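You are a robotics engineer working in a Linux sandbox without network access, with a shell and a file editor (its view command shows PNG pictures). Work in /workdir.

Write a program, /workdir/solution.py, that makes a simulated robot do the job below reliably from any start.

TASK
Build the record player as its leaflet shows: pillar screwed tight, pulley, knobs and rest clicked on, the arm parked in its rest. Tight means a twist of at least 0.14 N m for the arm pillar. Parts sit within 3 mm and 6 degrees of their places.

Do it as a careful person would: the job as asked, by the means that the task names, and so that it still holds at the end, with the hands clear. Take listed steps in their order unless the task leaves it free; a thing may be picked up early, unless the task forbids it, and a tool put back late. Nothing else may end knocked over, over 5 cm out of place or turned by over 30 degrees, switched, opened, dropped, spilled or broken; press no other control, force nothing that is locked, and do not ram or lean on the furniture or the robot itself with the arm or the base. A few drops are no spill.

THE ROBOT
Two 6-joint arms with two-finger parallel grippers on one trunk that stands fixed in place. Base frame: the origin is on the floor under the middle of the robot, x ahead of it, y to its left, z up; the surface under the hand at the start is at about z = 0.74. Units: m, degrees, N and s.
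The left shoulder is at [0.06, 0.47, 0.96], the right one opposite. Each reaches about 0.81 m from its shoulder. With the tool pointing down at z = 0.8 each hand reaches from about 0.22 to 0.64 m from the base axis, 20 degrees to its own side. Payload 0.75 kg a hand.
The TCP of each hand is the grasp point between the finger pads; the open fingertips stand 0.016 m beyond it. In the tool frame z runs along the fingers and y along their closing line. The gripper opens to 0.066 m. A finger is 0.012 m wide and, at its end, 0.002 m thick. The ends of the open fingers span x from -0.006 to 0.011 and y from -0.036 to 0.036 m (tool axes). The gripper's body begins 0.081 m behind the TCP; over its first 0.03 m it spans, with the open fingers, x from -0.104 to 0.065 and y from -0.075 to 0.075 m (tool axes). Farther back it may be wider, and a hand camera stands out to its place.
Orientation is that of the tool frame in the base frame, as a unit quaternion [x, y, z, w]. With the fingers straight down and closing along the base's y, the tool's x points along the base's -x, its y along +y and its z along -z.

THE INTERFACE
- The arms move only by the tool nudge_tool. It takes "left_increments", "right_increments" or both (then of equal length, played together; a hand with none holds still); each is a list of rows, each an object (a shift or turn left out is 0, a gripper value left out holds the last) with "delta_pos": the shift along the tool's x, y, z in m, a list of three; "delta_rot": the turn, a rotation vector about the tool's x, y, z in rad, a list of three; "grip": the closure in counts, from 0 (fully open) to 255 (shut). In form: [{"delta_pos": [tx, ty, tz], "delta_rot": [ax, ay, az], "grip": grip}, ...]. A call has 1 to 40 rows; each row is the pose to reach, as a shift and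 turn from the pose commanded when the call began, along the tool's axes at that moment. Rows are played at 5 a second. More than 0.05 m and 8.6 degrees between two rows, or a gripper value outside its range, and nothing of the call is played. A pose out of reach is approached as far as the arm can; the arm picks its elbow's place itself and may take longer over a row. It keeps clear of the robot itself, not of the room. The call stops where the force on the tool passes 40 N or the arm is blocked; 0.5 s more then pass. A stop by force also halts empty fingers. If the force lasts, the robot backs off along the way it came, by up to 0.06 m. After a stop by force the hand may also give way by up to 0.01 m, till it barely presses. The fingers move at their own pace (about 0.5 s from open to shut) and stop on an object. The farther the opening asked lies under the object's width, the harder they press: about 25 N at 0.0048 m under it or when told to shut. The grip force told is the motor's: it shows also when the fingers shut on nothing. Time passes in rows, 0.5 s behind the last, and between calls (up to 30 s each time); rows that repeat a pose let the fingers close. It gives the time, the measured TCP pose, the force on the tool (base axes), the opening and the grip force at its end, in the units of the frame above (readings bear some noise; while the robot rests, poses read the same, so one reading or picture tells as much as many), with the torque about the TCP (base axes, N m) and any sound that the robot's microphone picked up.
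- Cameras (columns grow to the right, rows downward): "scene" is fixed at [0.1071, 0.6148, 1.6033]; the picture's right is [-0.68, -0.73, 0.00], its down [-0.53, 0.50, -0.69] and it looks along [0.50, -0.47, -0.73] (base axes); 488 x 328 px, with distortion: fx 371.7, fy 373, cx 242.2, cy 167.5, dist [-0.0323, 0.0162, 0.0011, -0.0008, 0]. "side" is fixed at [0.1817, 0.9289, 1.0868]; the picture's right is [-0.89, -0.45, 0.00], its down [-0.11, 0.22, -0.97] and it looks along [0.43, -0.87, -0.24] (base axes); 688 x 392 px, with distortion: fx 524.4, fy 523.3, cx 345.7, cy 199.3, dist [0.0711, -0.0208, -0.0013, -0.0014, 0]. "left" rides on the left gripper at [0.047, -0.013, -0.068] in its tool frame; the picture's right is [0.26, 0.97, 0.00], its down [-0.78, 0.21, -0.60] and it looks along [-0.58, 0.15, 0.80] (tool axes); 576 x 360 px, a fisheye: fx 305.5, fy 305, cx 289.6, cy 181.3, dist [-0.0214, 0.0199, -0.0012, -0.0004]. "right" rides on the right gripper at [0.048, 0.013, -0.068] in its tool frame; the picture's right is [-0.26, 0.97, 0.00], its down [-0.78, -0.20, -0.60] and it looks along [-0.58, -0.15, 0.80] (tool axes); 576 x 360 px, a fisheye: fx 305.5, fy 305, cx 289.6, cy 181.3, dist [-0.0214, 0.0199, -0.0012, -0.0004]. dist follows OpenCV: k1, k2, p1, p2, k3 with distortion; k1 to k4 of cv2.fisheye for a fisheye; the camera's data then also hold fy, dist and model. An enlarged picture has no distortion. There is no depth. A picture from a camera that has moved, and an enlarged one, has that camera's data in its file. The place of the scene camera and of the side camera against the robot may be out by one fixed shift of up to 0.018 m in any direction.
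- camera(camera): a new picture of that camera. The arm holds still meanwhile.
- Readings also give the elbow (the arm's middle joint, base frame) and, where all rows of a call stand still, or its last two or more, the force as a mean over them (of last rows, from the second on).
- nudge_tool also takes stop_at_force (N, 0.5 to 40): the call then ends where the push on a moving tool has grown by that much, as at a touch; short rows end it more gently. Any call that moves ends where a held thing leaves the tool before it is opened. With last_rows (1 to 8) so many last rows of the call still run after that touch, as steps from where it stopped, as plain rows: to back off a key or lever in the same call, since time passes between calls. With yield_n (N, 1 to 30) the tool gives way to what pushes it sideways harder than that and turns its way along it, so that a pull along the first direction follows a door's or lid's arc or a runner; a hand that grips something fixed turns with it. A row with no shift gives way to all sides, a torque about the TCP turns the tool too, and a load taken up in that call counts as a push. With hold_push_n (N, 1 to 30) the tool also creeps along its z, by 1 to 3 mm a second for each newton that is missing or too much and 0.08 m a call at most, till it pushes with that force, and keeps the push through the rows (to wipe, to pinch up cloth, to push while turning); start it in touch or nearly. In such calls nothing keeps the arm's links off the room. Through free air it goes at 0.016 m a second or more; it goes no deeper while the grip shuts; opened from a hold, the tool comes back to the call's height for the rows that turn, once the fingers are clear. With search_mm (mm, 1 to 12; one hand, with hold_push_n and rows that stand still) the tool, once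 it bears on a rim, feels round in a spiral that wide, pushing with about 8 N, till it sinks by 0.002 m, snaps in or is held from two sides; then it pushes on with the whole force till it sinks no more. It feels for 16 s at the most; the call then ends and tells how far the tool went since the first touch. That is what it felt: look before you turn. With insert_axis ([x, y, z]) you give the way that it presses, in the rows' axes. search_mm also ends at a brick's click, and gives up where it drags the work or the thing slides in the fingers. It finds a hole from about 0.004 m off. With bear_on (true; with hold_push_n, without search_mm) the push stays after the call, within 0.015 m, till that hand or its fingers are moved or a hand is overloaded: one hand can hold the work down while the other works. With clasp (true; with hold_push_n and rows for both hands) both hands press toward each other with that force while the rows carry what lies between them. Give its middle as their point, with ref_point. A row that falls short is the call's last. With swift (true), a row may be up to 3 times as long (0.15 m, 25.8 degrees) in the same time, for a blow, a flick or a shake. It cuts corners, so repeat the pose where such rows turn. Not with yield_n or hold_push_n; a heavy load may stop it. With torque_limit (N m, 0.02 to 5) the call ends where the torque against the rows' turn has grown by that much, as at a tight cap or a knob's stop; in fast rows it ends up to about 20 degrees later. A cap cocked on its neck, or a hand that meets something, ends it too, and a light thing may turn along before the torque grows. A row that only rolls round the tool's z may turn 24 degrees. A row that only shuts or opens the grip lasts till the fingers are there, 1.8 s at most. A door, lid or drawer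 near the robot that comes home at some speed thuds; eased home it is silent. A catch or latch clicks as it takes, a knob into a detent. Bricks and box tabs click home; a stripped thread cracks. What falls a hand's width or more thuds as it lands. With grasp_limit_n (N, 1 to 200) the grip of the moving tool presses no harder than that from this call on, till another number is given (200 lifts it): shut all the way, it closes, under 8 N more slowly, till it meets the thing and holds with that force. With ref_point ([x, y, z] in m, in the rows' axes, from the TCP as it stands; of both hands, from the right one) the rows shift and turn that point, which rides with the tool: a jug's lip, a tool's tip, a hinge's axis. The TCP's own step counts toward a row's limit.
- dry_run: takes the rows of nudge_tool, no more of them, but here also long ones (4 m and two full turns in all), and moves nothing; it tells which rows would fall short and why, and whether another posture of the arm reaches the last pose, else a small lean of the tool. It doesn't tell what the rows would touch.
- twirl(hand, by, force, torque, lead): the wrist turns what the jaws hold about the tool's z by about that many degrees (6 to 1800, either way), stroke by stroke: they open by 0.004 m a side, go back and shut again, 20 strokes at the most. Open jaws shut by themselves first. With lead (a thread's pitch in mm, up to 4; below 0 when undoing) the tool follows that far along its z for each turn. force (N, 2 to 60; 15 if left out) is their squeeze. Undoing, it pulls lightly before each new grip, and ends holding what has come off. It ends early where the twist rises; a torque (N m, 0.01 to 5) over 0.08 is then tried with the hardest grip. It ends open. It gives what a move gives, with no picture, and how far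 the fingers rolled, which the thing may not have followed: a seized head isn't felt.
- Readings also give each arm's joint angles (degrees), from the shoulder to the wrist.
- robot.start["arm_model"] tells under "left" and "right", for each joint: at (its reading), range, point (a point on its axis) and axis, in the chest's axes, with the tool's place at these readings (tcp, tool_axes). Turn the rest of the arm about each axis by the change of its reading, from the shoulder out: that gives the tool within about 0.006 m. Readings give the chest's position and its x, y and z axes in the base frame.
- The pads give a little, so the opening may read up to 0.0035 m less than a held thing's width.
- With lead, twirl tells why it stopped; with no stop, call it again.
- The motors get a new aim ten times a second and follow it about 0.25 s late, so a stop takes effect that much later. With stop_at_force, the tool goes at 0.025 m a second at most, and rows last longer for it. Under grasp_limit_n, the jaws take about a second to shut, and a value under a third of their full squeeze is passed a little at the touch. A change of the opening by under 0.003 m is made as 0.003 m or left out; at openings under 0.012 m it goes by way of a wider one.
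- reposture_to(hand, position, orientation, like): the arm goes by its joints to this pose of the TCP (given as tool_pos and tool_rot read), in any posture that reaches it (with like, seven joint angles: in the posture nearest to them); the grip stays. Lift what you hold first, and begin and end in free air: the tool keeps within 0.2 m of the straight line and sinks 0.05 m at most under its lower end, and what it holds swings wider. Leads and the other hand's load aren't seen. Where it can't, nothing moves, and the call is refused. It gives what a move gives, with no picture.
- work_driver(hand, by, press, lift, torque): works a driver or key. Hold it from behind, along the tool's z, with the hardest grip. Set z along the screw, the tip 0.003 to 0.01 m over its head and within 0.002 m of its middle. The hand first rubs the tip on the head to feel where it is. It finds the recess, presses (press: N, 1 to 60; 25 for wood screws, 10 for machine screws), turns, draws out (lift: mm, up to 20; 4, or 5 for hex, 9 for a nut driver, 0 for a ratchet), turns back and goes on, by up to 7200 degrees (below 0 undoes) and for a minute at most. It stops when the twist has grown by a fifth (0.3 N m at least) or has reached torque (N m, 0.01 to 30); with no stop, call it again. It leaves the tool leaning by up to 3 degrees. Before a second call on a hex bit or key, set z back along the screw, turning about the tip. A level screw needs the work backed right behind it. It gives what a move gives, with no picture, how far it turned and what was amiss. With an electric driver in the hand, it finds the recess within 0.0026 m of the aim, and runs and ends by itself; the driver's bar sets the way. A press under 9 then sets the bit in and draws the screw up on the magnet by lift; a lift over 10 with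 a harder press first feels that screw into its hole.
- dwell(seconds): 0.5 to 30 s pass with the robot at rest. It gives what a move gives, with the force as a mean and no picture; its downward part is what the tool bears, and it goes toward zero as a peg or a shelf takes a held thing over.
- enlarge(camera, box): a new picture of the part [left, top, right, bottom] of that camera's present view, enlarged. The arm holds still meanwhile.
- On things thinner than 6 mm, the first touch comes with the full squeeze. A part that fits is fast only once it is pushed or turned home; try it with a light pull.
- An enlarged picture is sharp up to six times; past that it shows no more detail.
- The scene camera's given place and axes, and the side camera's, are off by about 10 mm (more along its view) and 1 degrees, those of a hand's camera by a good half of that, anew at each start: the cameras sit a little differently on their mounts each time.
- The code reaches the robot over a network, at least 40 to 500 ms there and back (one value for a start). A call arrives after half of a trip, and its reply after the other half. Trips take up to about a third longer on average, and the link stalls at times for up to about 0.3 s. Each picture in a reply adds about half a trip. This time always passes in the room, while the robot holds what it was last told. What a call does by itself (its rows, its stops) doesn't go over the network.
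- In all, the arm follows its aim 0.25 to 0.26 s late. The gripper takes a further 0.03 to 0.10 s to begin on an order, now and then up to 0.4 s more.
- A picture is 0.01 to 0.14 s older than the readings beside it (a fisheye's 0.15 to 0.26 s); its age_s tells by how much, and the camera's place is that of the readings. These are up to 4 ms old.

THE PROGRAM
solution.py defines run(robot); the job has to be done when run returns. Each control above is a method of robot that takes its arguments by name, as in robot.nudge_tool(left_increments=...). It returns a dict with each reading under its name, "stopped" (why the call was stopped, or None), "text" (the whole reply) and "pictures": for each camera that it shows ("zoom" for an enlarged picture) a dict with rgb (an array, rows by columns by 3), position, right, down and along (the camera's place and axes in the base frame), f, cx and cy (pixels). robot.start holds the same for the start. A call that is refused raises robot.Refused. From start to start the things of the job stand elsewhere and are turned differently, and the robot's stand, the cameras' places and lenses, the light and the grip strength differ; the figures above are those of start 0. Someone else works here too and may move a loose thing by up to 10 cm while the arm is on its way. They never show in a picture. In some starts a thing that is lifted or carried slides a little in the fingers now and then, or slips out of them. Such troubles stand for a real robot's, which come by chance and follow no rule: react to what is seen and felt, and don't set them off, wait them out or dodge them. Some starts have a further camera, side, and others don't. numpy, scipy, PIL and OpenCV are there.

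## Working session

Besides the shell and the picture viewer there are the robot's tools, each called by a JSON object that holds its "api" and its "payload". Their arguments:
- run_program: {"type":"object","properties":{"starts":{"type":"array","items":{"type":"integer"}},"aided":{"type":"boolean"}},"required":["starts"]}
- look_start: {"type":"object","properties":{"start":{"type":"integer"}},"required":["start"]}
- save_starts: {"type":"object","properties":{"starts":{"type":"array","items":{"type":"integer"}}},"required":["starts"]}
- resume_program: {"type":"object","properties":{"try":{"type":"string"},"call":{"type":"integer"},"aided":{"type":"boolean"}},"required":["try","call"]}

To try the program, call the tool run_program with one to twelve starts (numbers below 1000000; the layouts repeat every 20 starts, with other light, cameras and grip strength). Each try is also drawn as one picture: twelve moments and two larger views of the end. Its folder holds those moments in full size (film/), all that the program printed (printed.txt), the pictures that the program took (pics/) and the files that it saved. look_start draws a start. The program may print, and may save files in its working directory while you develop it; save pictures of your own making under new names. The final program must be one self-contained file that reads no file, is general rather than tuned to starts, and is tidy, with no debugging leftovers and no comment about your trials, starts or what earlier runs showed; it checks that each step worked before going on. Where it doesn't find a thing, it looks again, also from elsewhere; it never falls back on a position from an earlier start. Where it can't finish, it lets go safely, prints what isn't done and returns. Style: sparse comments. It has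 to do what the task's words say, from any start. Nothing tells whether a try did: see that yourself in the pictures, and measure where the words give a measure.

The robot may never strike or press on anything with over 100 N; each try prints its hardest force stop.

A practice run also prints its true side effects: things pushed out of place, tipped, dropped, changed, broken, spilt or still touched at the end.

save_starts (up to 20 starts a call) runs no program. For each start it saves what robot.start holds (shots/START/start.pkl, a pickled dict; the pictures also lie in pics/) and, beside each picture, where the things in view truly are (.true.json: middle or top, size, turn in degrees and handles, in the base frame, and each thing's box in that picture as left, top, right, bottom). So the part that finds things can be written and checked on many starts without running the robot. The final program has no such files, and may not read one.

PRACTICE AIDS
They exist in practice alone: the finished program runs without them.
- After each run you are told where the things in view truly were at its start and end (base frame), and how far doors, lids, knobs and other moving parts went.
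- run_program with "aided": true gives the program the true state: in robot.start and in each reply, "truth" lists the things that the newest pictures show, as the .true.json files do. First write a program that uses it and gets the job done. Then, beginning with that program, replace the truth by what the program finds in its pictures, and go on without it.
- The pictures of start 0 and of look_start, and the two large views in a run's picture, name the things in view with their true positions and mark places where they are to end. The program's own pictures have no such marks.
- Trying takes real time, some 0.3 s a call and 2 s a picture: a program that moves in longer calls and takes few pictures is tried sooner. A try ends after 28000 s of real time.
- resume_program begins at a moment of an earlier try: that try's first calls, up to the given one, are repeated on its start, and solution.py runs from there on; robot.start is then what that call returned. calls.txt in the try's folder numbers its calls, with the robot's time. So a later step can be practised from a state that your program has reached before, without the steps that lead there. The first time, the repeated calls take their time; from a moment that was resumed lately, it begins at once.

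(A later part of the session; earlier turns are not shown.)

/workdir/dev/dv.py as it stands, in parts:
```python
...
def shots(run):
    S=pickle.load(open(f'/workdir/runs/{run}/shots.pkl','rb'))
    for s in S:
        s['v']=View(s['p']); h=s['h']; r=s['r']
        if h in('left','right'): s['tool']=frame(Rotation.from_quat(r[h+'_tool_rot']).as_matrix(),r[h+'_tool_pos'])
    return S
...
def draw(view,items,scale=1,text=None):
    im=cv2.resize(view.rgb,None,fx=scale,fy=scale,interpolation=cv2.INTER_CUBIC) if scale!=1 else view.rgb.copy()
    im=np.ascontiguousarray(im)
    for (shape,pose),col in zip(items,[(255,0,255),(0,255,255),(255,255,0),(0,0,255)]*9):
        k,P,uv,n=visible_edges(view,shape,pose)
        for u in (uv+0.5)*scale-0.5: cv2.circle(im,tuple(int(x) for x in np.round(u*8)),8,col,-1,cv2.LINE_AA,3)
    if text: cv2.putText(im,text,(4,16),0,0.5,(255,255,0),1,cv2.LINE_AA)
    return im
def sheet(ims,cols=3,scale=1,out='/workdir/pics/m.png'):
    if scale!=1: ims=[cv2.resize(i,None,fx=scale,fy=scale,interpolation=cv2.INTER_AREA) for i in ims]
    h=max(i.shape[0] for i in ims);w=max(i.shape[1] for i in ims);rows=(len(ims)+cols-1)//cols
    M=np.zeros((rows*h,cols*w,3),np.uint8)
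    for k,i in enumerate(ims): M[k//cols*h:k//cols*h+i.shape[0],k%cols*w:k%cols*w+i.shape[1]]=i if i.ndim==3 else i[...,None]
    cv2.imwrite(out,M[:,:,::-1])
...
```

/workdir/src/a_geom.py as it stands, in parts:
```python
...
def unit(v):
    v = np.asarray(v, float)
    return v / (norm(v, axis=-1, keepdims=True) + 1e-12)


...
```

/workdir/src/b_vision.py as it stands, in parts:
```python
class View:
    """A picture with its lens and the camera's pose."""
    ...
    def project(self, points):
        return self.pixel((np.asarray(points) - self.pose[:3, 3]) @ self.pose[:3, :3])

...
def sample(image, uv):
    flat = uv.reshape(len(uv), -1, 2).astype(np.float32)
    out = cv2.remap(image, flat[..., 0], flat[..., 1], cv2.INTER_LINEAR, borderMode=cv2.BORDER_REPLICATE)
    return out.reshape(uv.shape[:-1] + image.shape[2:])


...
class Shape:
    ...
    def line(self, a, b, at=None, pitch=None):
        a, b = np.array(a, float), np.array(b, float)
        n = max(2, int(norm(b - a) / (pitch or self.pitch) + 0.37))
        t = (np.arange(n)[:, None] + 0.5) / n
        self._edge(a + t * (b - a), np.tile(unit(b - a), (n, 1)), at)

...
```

View /workdir/start0/pics/000_scene.png

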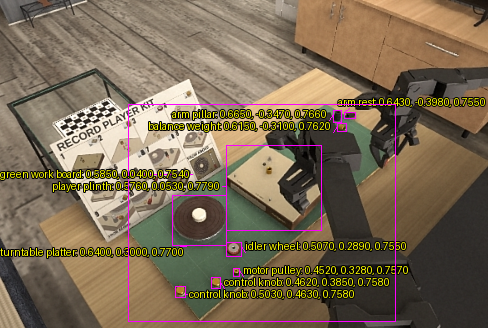

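View /workdir/start0/pics/000_side.png

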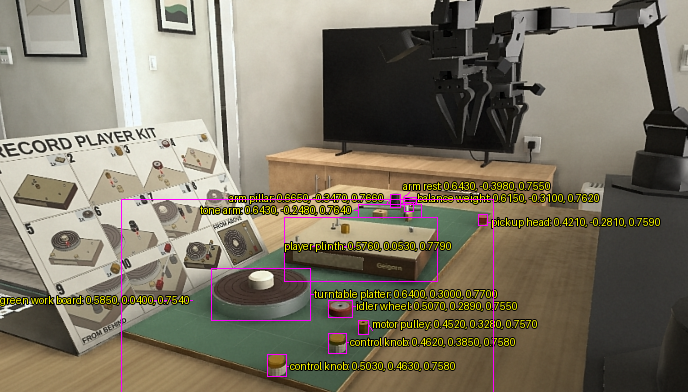

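View /workdir/pics/leaf_m.png

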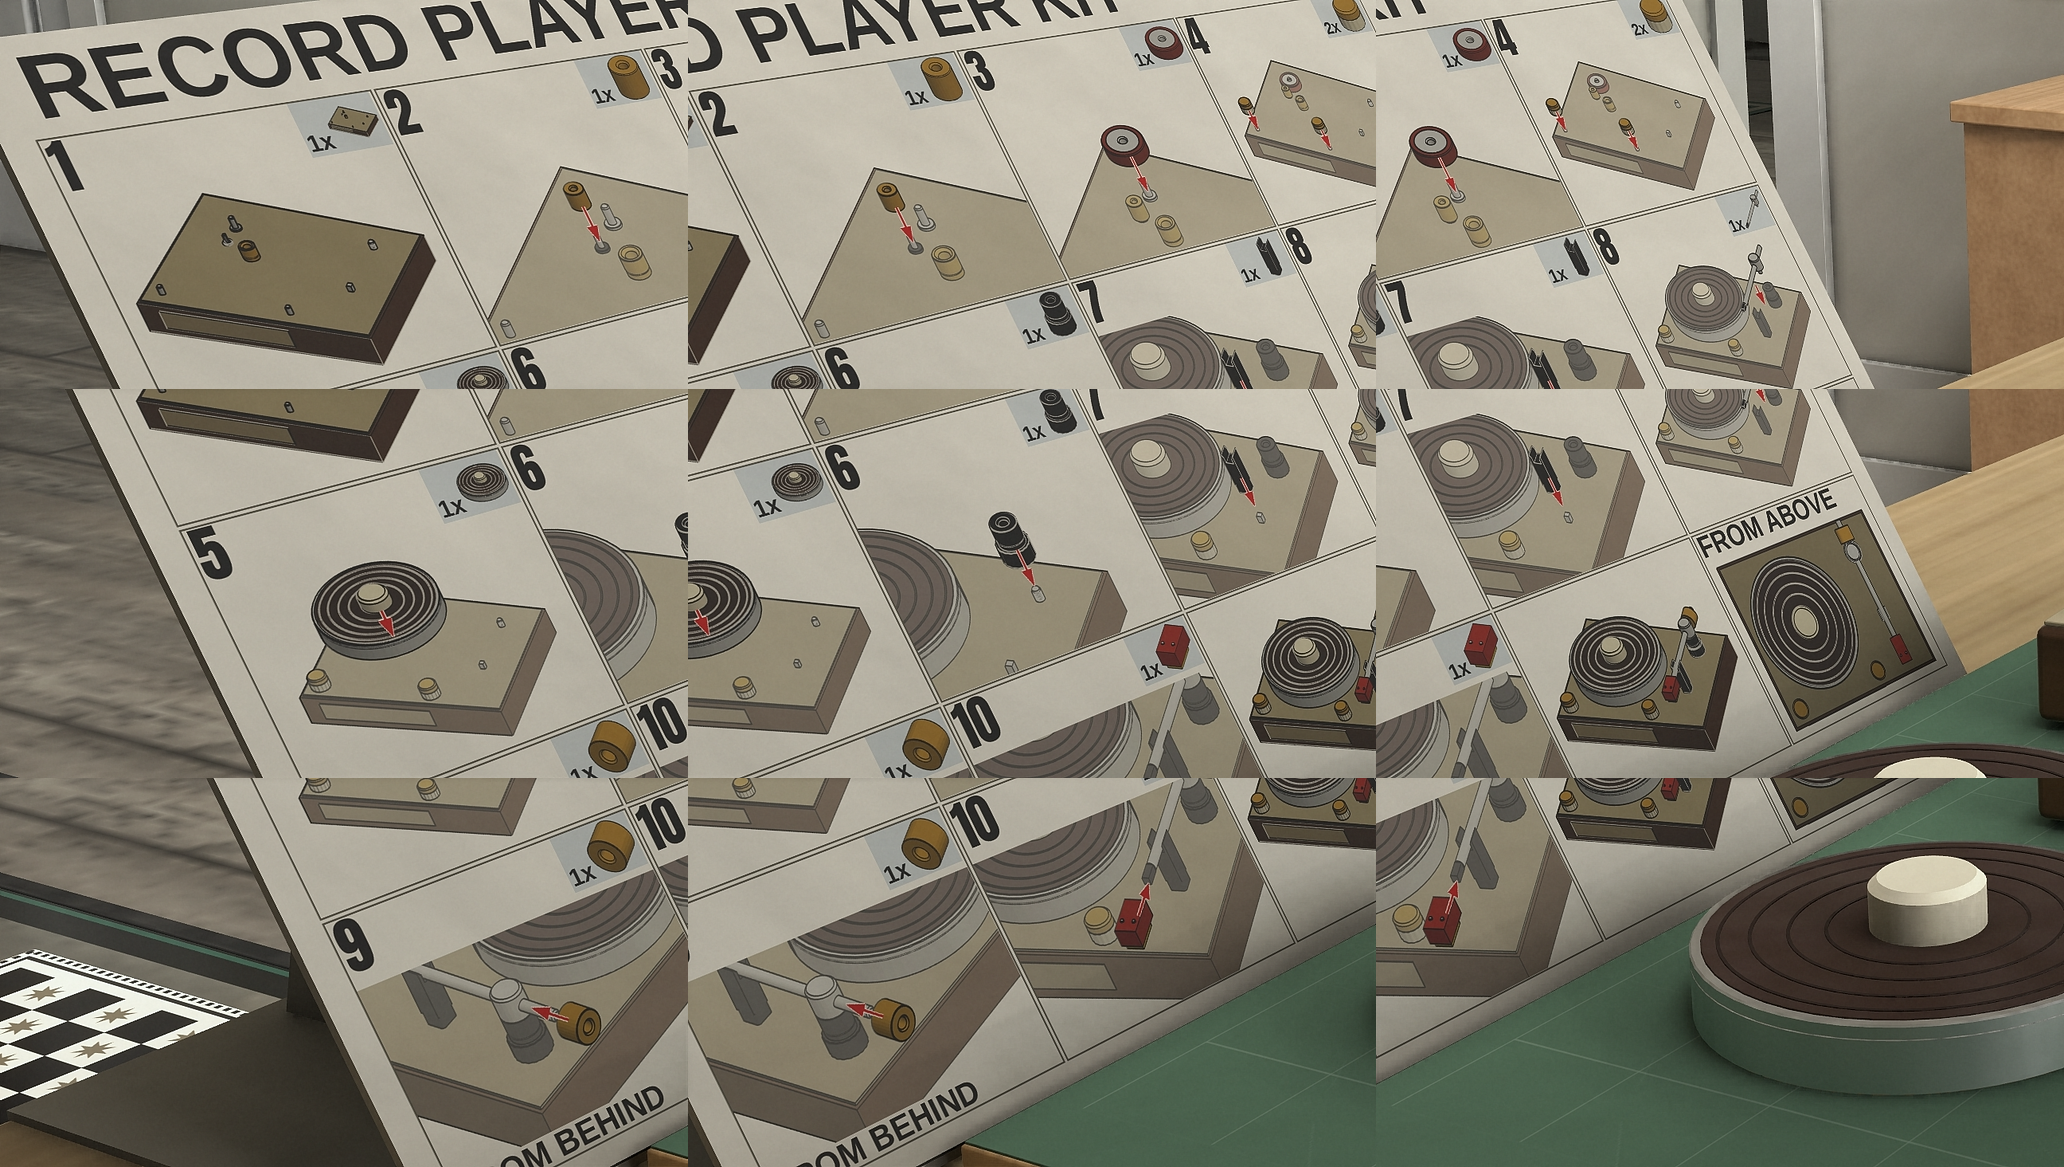

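```bash
cd /workdir; python3 - <<'E'
import pickle
for r in ['004_start6','004_start18','004_start2','005_start11','005_start16','005_start18','005_start7','006_start6','006_start8']:
    try:
        S=pickle.load(open(f'runs/{r}/shots.pkl','rb'))
        print(r,[(i,s['h'][0],s['tag']) for i,s in enumerate(S)])
    except Exception as e: print(r,e)
E
ls runs/004_start2/pics; cat runs/004_start2/calls.txt | head -60
```

```text
004_start6 [(0, 'l', 'plinth'), (1, 'l', 'plinth'), (2, 'l', 'plinth'), (3, 'l', 'plinth'), (4, 'l', 'plinth'), (5, 'l', 'plinth'), (6, 'l', 'plinth'), (7, 'l', 'plinth'), (8, 'l', 'plinth'), (9, 'l', 'plinth'), (10, 'l', 'plinth'), (11, 'l', 'pl01'), (12, 'l', 'pl01'), (13, 'l', 'pl01'), (14, 'l', 'pl01'), (15, 'l', 'pl11'), (16, 'l', 'pl11'), (17, 'l', 'pl11'), (18, 'l', 'pl11'), (19, 'l', 'pl10'), (20, 'l', 'pl10'), (21, 'l', 'pl10'), (22, 'l', 'pl10'), (23, 'l', 'pl00'), (24, 'l', 'pl00'), (25, 'l', 'pl00'), (26, 'l', 'pl00'), (27, 'l', 'platter'), (28, 'l', 'platter'), (29, 'l', 'pulley'), (30, 'l', 'pulley'), (31, 'l', 'idler'), (32, 'l', 'knob'), (33, 'l', 'knob'), (34, 'l', 'knob'), (35, 'l', 'knob'), (36, 'l', 'knob'), (37, 'l', 'knob'), (38, 'l', 'knob')]
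004_start18 [Errno 2] No such file or directory: 'runs/004_start18/shots.pkl'
004_start2 [Errno 2] No such file or directory: 'runs/004_start2/shots.pkl'
005_start11 [(0, 'r', 'arm'), (1, 'r', 'arm'), (2, 'r', 'arm'), (3, 'r', 'arm'), (4, 'r', 'arm'), (5, 'r', 'armend'), (6, 'r', 'armend'), (7, 'r', 'armend'), (8, 'r', 'armend'), (9, 'r', 'armend'), (10, 'r', 'armend')]
005_start16 [(0, 'r', 'head'), (1, 'r', 'head'), (2, 'r', 'head'), (3, 'r', 'head'), (4, 'r', 'head'), (5, 'r', 'head'), (6, 'r', 'arm'), (7, 'r', 'arm'), (8, 'r', 'arm'), (9, 'r', 'arm'), (10, 'r', 'arm'), (11, 'r', 'armend'), (12, 'r', 'armend'), (13, 'r', 'armend'), (14, 'r', 'armend'), (15, 'r', 'armend'), (16, 'r', 'armend')]
005_start18 [(0, 'r', 'head'), (1, 'r', 'head'), (2, 'r', 'head'), (3, 'r', 'head'), (4, 'r', 'head'), (5, 'r', 'head'), (6, 'r', 'arm'), (7, 'r', 'arm'), (8, 'r', 'arm'), (9, 'r', 'arm'), (10, 'r', 'arm'), (11, 'r', 'armend'), (12, 'r', 'armend'), (13, 'r', 'armend'), (14, 'r', 'armend'), (15, 'r', 'armend'), (16, 'r', 'armend')]
005_start7 [(0, 'r', 'rest'), (1, 'r', 'rest'), (2, 'r', 'rest'), (3, 'r', 'rest'), (4, 'r', 'rest'), (5, 'r', 'weight'), (6, 'r', 'weight'), (7, 'r', 'weight'), (8, 'r', 'weight'), (9, 'r', 'weight'), (10, 'r', 'arm'), (11, 'r', 'arm'), (12, 'r', 'arm'), (13, 'r', 'armend'), (14, 'r', 'armend'), (15, 'r', 'armend'), (16, 'r', 'armend')]
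006_start6 [(0, 'l', 'wide'), (1, 'l', 'motor'), (2, 'l', 'wide'), (3, 'l', 'motor'), (4, 'l', 'wide'), (5, 'l', 'motor'), (6, 'l', 'wide'), (7, 'l', 'bear'), (8, 'l', 'wide'), (9, 'l', 'bear'), (10, 'l', 'wide'), (11, 'l', 'bear'), (12, 'l', 'wide'), (13, 'l', 'k1'), (14, 'l', 'wide'), (15, 'l', 'k1'), (16, 'l', 'wide'), (17, 'l', 'k1'), (18, 'l', 'wide'), (19, 'l', 'k2'), (20, 'l', 'wide'), (21, 'l', 'k2'), (22, 'l', 'wide'), (23, 'l', 'k2'), (24, 'l', 'wide'), (25, 'l', 'stud'), (26, 'l', 'wide'), (27, 'l', 'stud'), (28, 'l', 'wide'), (29, 'l', 'stud'), (30, 'l', 'wide'), (31, 'l', 'peg'), (32, 'l', 'wide'), (33, 'l', 'peg'), (34, 'l', 'wide'), (35, 'l', 'peg')]
006_start8 [(0, 'l', 'fing'), (1, 'l', 'fish'), (2, 'l', 'fing'), (3, 'l', 'fish'), (4, 'l', 'fing'), (5, 'l', 'fish'), (6, 'l', 'fing'), (7, 'l', 'fish'), (8, 'l', 'fing'), (9, 'l', 'fish'), (10, 'r', 'fing'), (11, 'r', 'fish'), (12, 'r', 'fing'), (13, 'r', 'fish'), (14, 'r', 'fing'), (15, 'r', 'fish'), (16, 'r', 'fing'), (17, 'r', 'fish'), (18, 'r', 'fing'), (19, 'r', 'fish'), (20, 'l', 'grip'), (21, 'l', 'grip'), (22, 'l', 'grip'), (23, 'l', 'grip'), (24, 'l', 'grip'), (25, 'l', 'grip')]
000_left.json
000_left.png
000_right.json
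000_right.png
000_scene.json
000_scene.png
000_side.json
000_side.png
002_zoom.json
002_zoom.png
005_zoom.json
005_zoom.png
008_zoom.json
008_zoom.png
010_zoom.json
010_zoom.png
014_zoom.json
014_zoom.png
017_zoom.json
017_zoom.png
019_zoom.json
019_zoom.png
1 2.9 s nudge_tool
2 3.3 s enlarge
3 7.4 s nudge_tool
4 7.7 s enlarge
5 13.2 s nudge_tool
6 13.6 s enlarge
7 17.9 s nudge_tool
8 18.2 s enlarge
9 23.7 s nudge_tool
10 24.0 s enlarge
11 29.7 s nudge_tool
12 30.1 s enlarge
13 33.3 s nudge_tool
14 33.7 s enlarge
15 37.8 s nudge_tool
```

```bash
cd /workdir/dev; python3 - <<'E'
from dv import *
S=shots('004_start6')
sheet([draw(s['v'],[],1,str(i)) for i,s in enumerate(S) if i>=27],cols=4,scale=0.75)
E
```

```text
(no output)
```

View /workdir/pics/m.png

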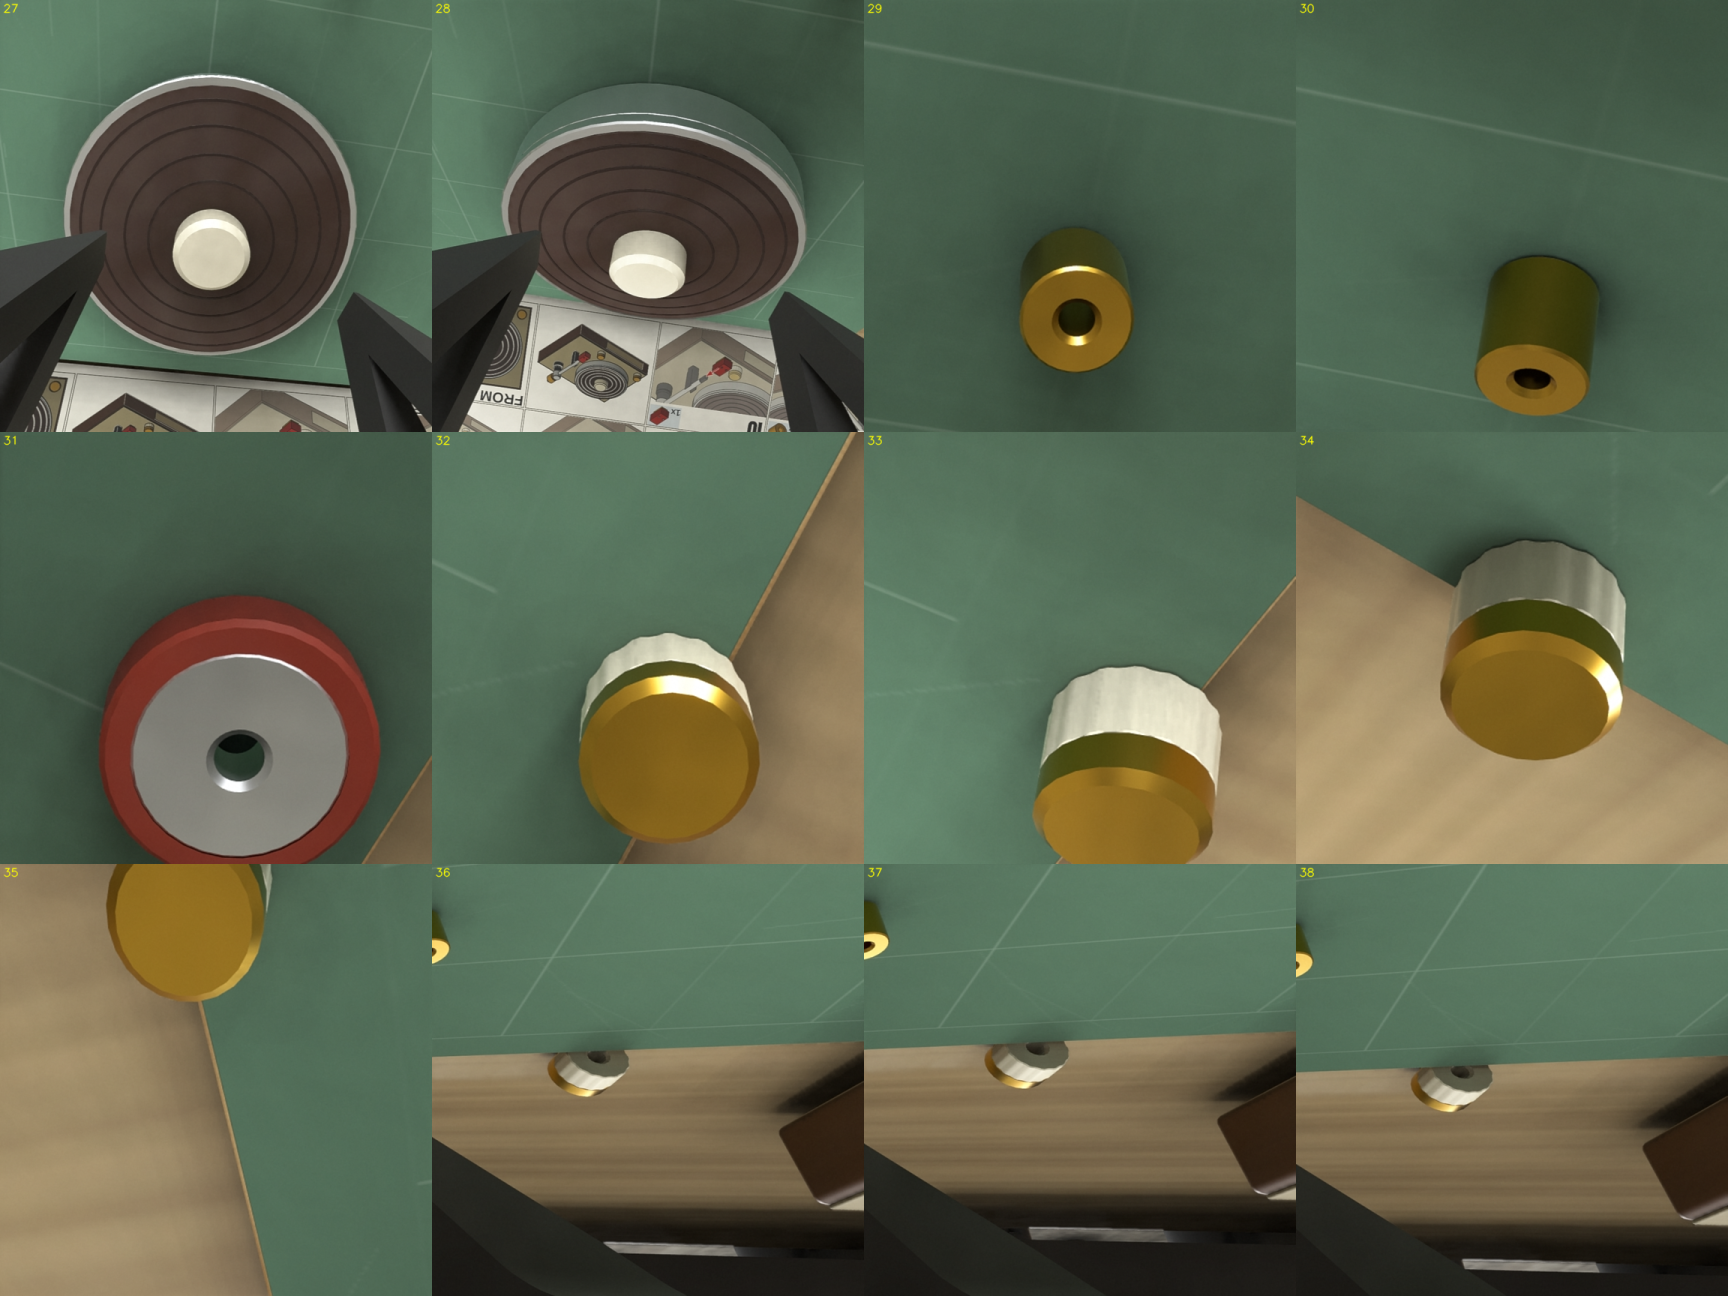

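```bash
cd /workdir/dev; python3 - <<'E'
from dv import *
ims=[]
xs=np.arange(0.9,0.1,-0.0025); ys=np.arange(0.7,-0.7,-0.0025)
G=np.stack(list(np.meshgrid(xs,ys,indexing='ij'))+[np.full((len(xs),len(ys)),0.745)],-1)
for i in range(20):
    s=pickle.load(open(f'../shots/{i}/start.pkl','rb'))
    v=View(s['pictures']['scene']); im=np.ascontiguousarray(sample(v.rgb,v.project(G)))
    for x in (0.2,0.3,0.4,0.8): 
        r=int((0.9-x)/0.0025); cv2.line(im,(0,r),(30,r),(255,255,0),1); cv2.line(im,(270,r),(290,r),(255,255,0),1); cv2.line(im,(530,r),(560,r),(255,255,0),1)
    cv2.putText(im,str(i),(4,16),0,0.6,(255,255,0),1); ims.append(im)
sheet(ims,4,0.9)
E
```

```text
(no output)
```

View /workdir/pics/m.png

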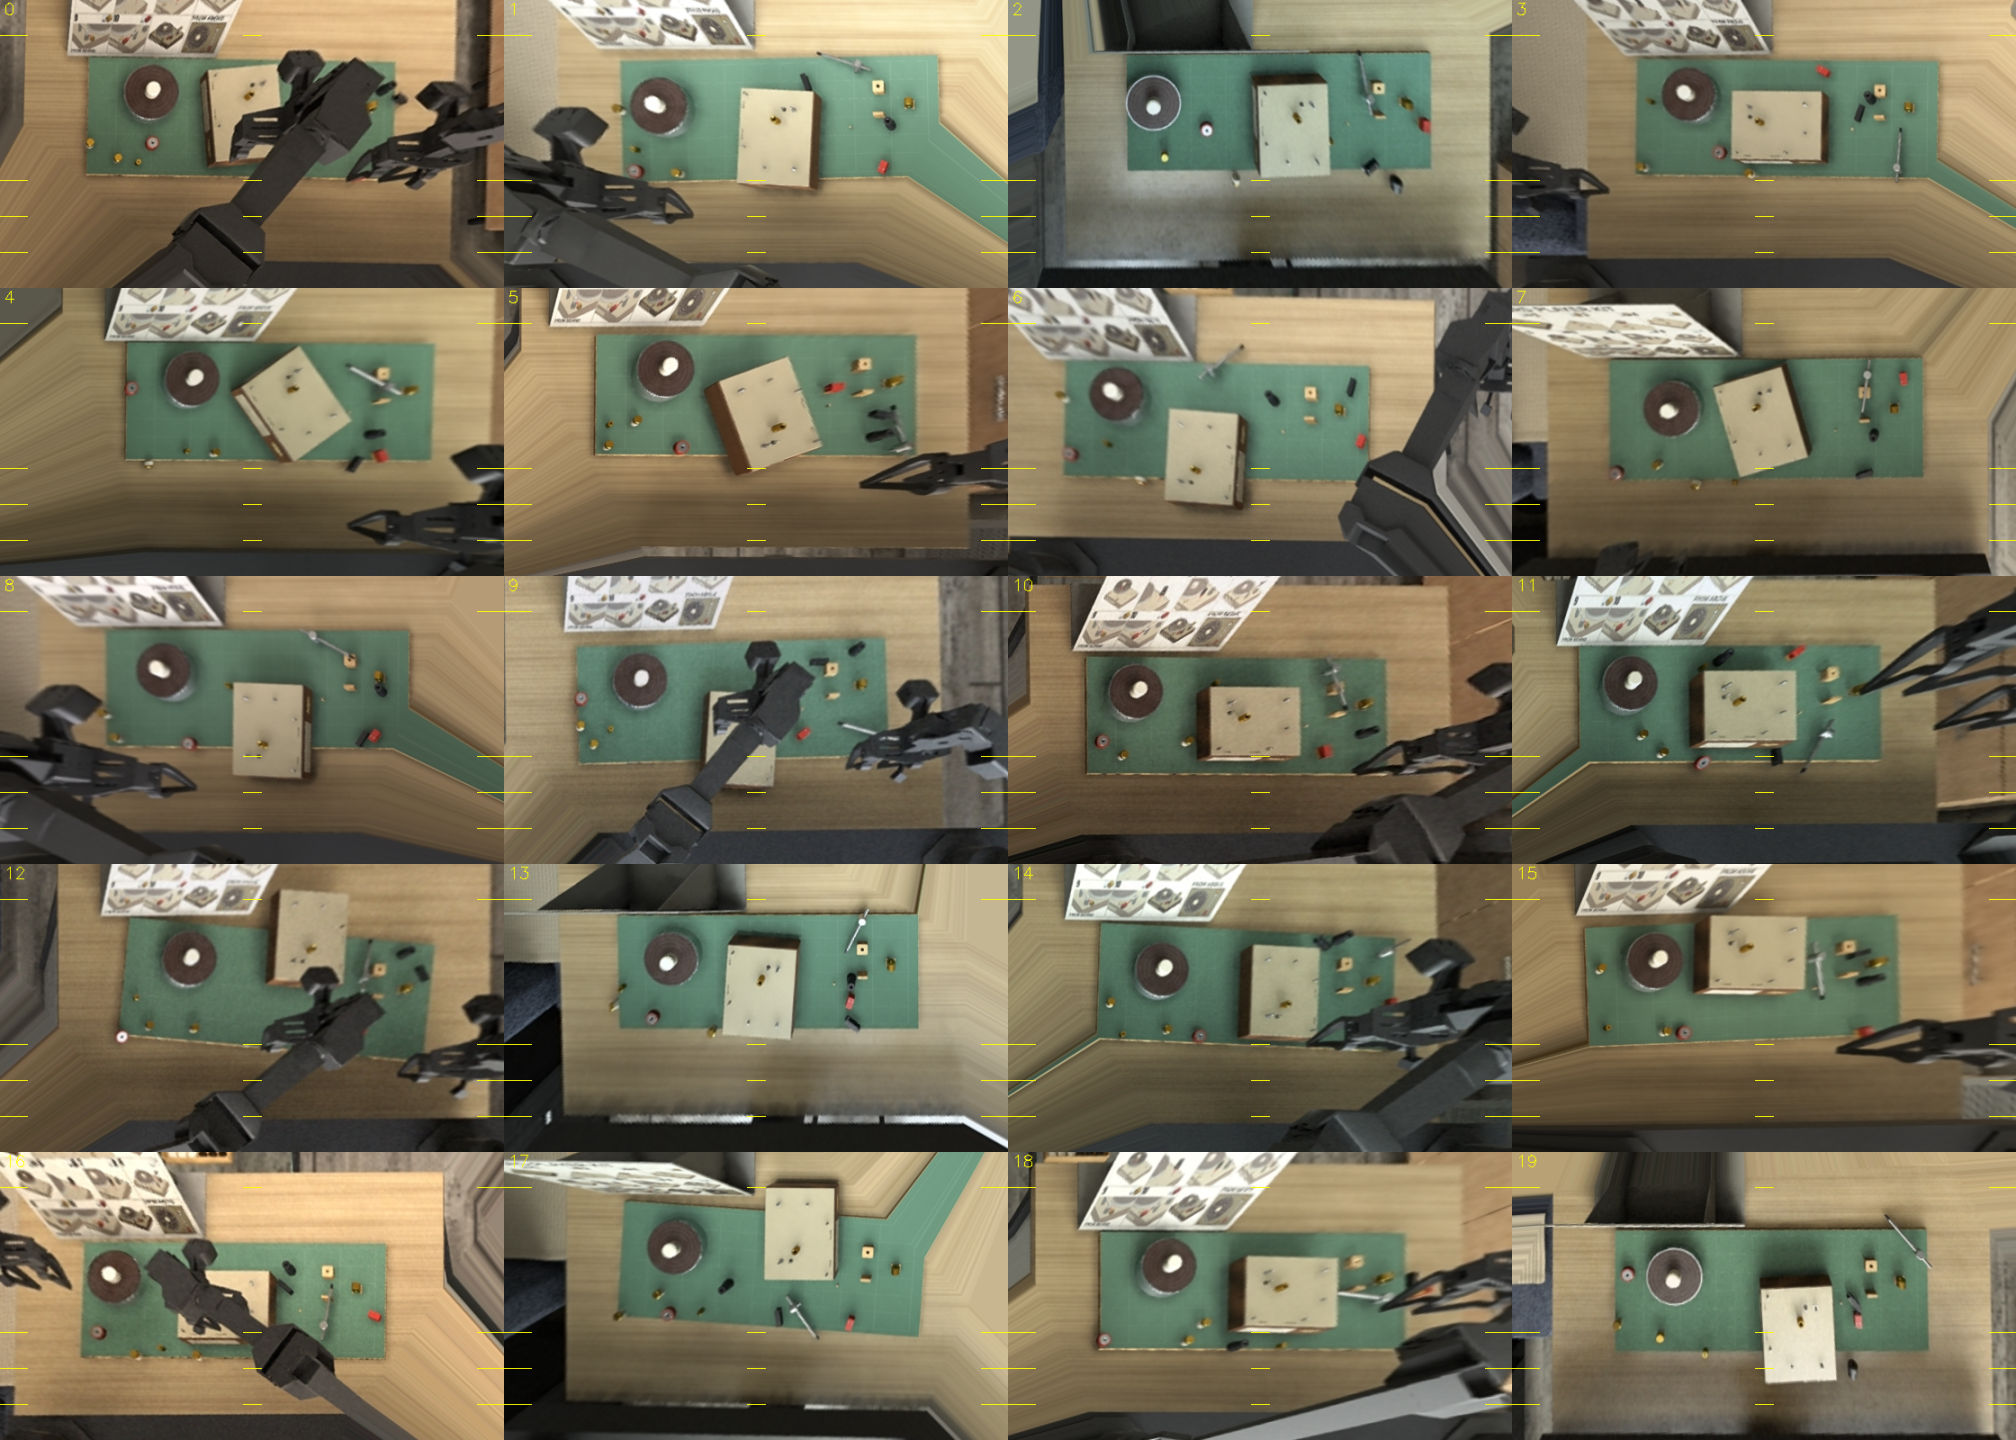

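```bash
cd /workdir/dev; python3 - <<'E'
from dv import *
S=shots('006_start8')
def br(im): return (255*(im/255.)**0.5).astype(np.uint8)
ims=[br(draw(S[i]['v'],[],1,str(i))) for i in (0,4,8,10,14,18)]
sheet(ims,cols=3,scale=1)
ims=[br(draw(S[i]['v'],[],1,str(i))) for i in range(20,26)]
sheet(ims,cols=3,scale=1,out='/workdir/pics/m1.png')
for i in (0,2,4,6,8,10,18): print(S[i]['r'][S[i]['h']+'_width'],S[i]['v'].focal,S[i]['v'].centre)
E
```

```text
0.066 [484.1 484.1] [286.8 323.7]
0.045 [484.1 484.1] [286.8 323.7]
0.025 [484.1 484.1] [286.8 323.7]
0.01 [484.1 484.1] [286.8 323.7]
0.0 [484.1 484.1] [286.8 323.7]
0.066 [484.1 484.1] [286.8 323.7]
0.0 [484.1 484.1] [286.8 323.7]
```

View /workdir/pics/m.png

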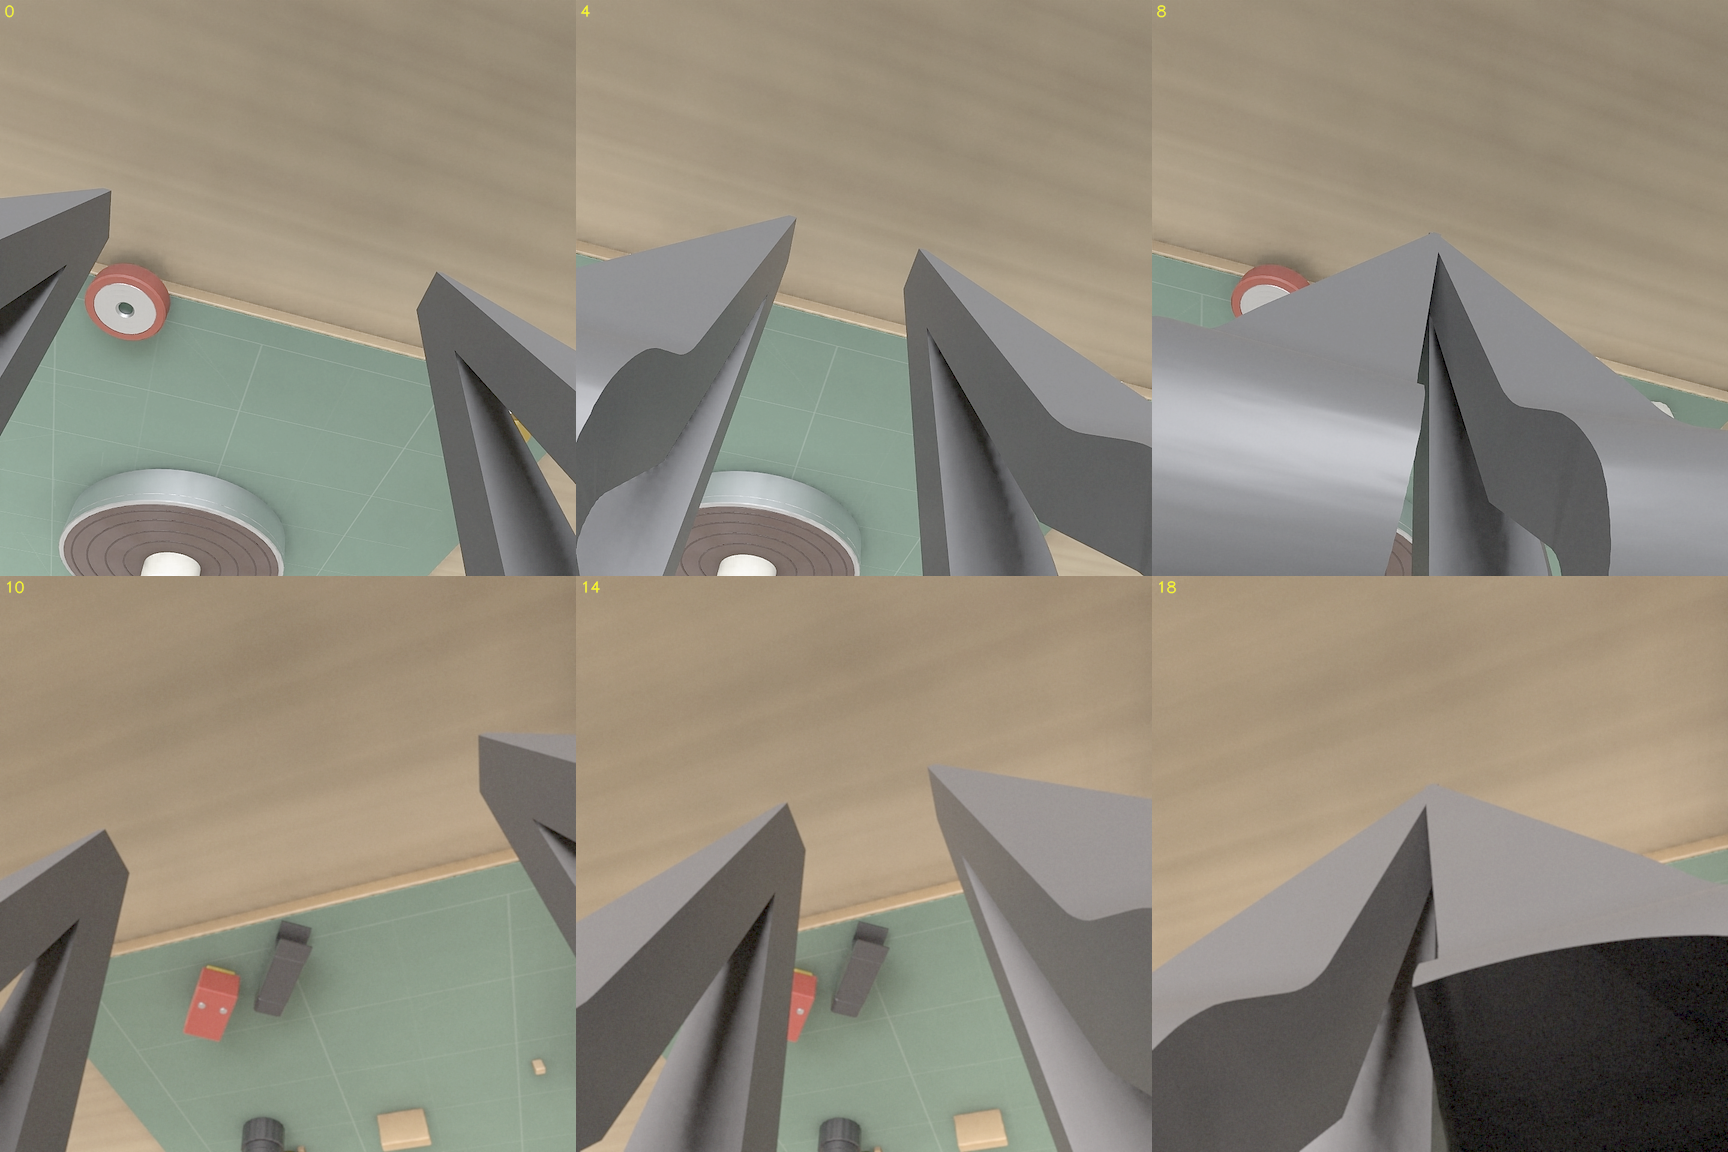

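View /workdir/pics/m1.png

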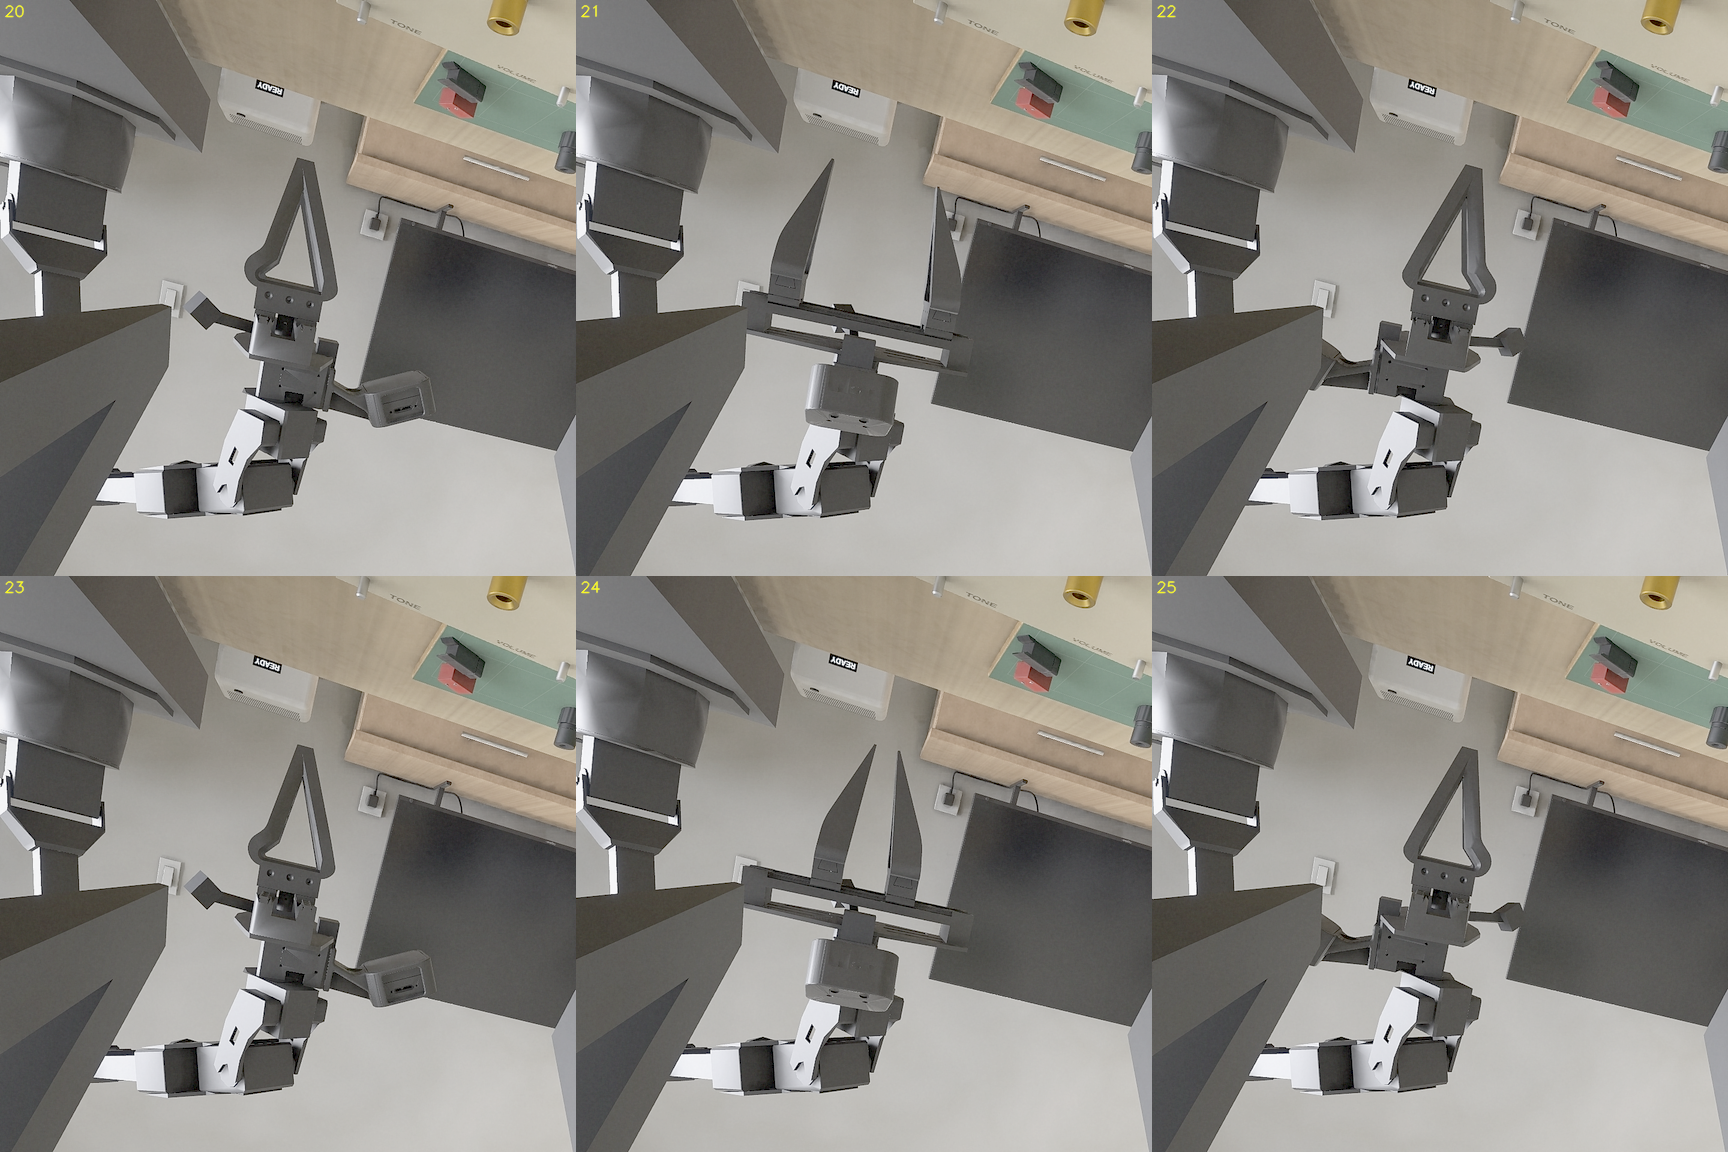

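```bash
cd /workdir/dev; cat > f1.py <<'E'
from dv import *
S=shots('006_start8')
def ray(s,uv):
    v=s['v']; m=inv(s['tool'])@v.told
    return m[:3,3],m[:3,:3]@unit(np.r_[(np.array(uv)-v.centre)/v.focal,1])
def tri(obs):
    A=[];b=[]
    for i,sg,uv in obs:
        o,d=ray(S[i],uv); w=S[i]['r'][S[i]['h']+'_width']; o=o-[0,sg*w/2,0]
        F=np.diag([1,sg,1]); P=np.eye(3)-np.outer(d,d)
        # unknown: x,y,z (mirrored) + common y offset
        A.append(np.c_[P@F,P@EY]); b.append(P@o)
    x=np.linalg.lstsq(np.vstack(A),np.concatenate(b),rcond=None); print(x[0]*1000,np.sqrt(x[1])*1000)
tri([(0,-1,(110,189)),(0,1,(437,272)),(4,-1,(219,217)),(4,1,(344,249))])
tri([(0,-1,(108,237)),(0,1,(417,310)),(4,-1,(213,260)),(4,1,(328,290))])
tri([(0,-1,(66,265)),(0,1,(455,350)),(4,-1,(190,297)),(4,1,(351,328))])
tri([(10,-1,(105,254)),(10,1,(479,159)),(14,-1,(211,227)),(14,1,(353,190))])
tri([(10,-1,(128,297)),(10,1,(480,216)),(14,-1,(229,273)),(14,1,(362,240))])
tri([(10,-1,(79,343)),(10,1,(534,243)),(14,-1,(199,317)),(14,1,(388,280))])
E
python3 f1.py
```

```text
[ 5.933  0.229 18.787 -2.201] [0.561]
[-3.403 -0.235 17.736 -2.237] [0.695]
[-0.54   1.893  0.864 -2.187] [0.683]
[14.632  0.132  9.84   2.629] [0.305]
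[4.979 0.058 9.674 2.583] [0.466]
[ 8.01   2.035 -7.932  2.531] [0.579]
```

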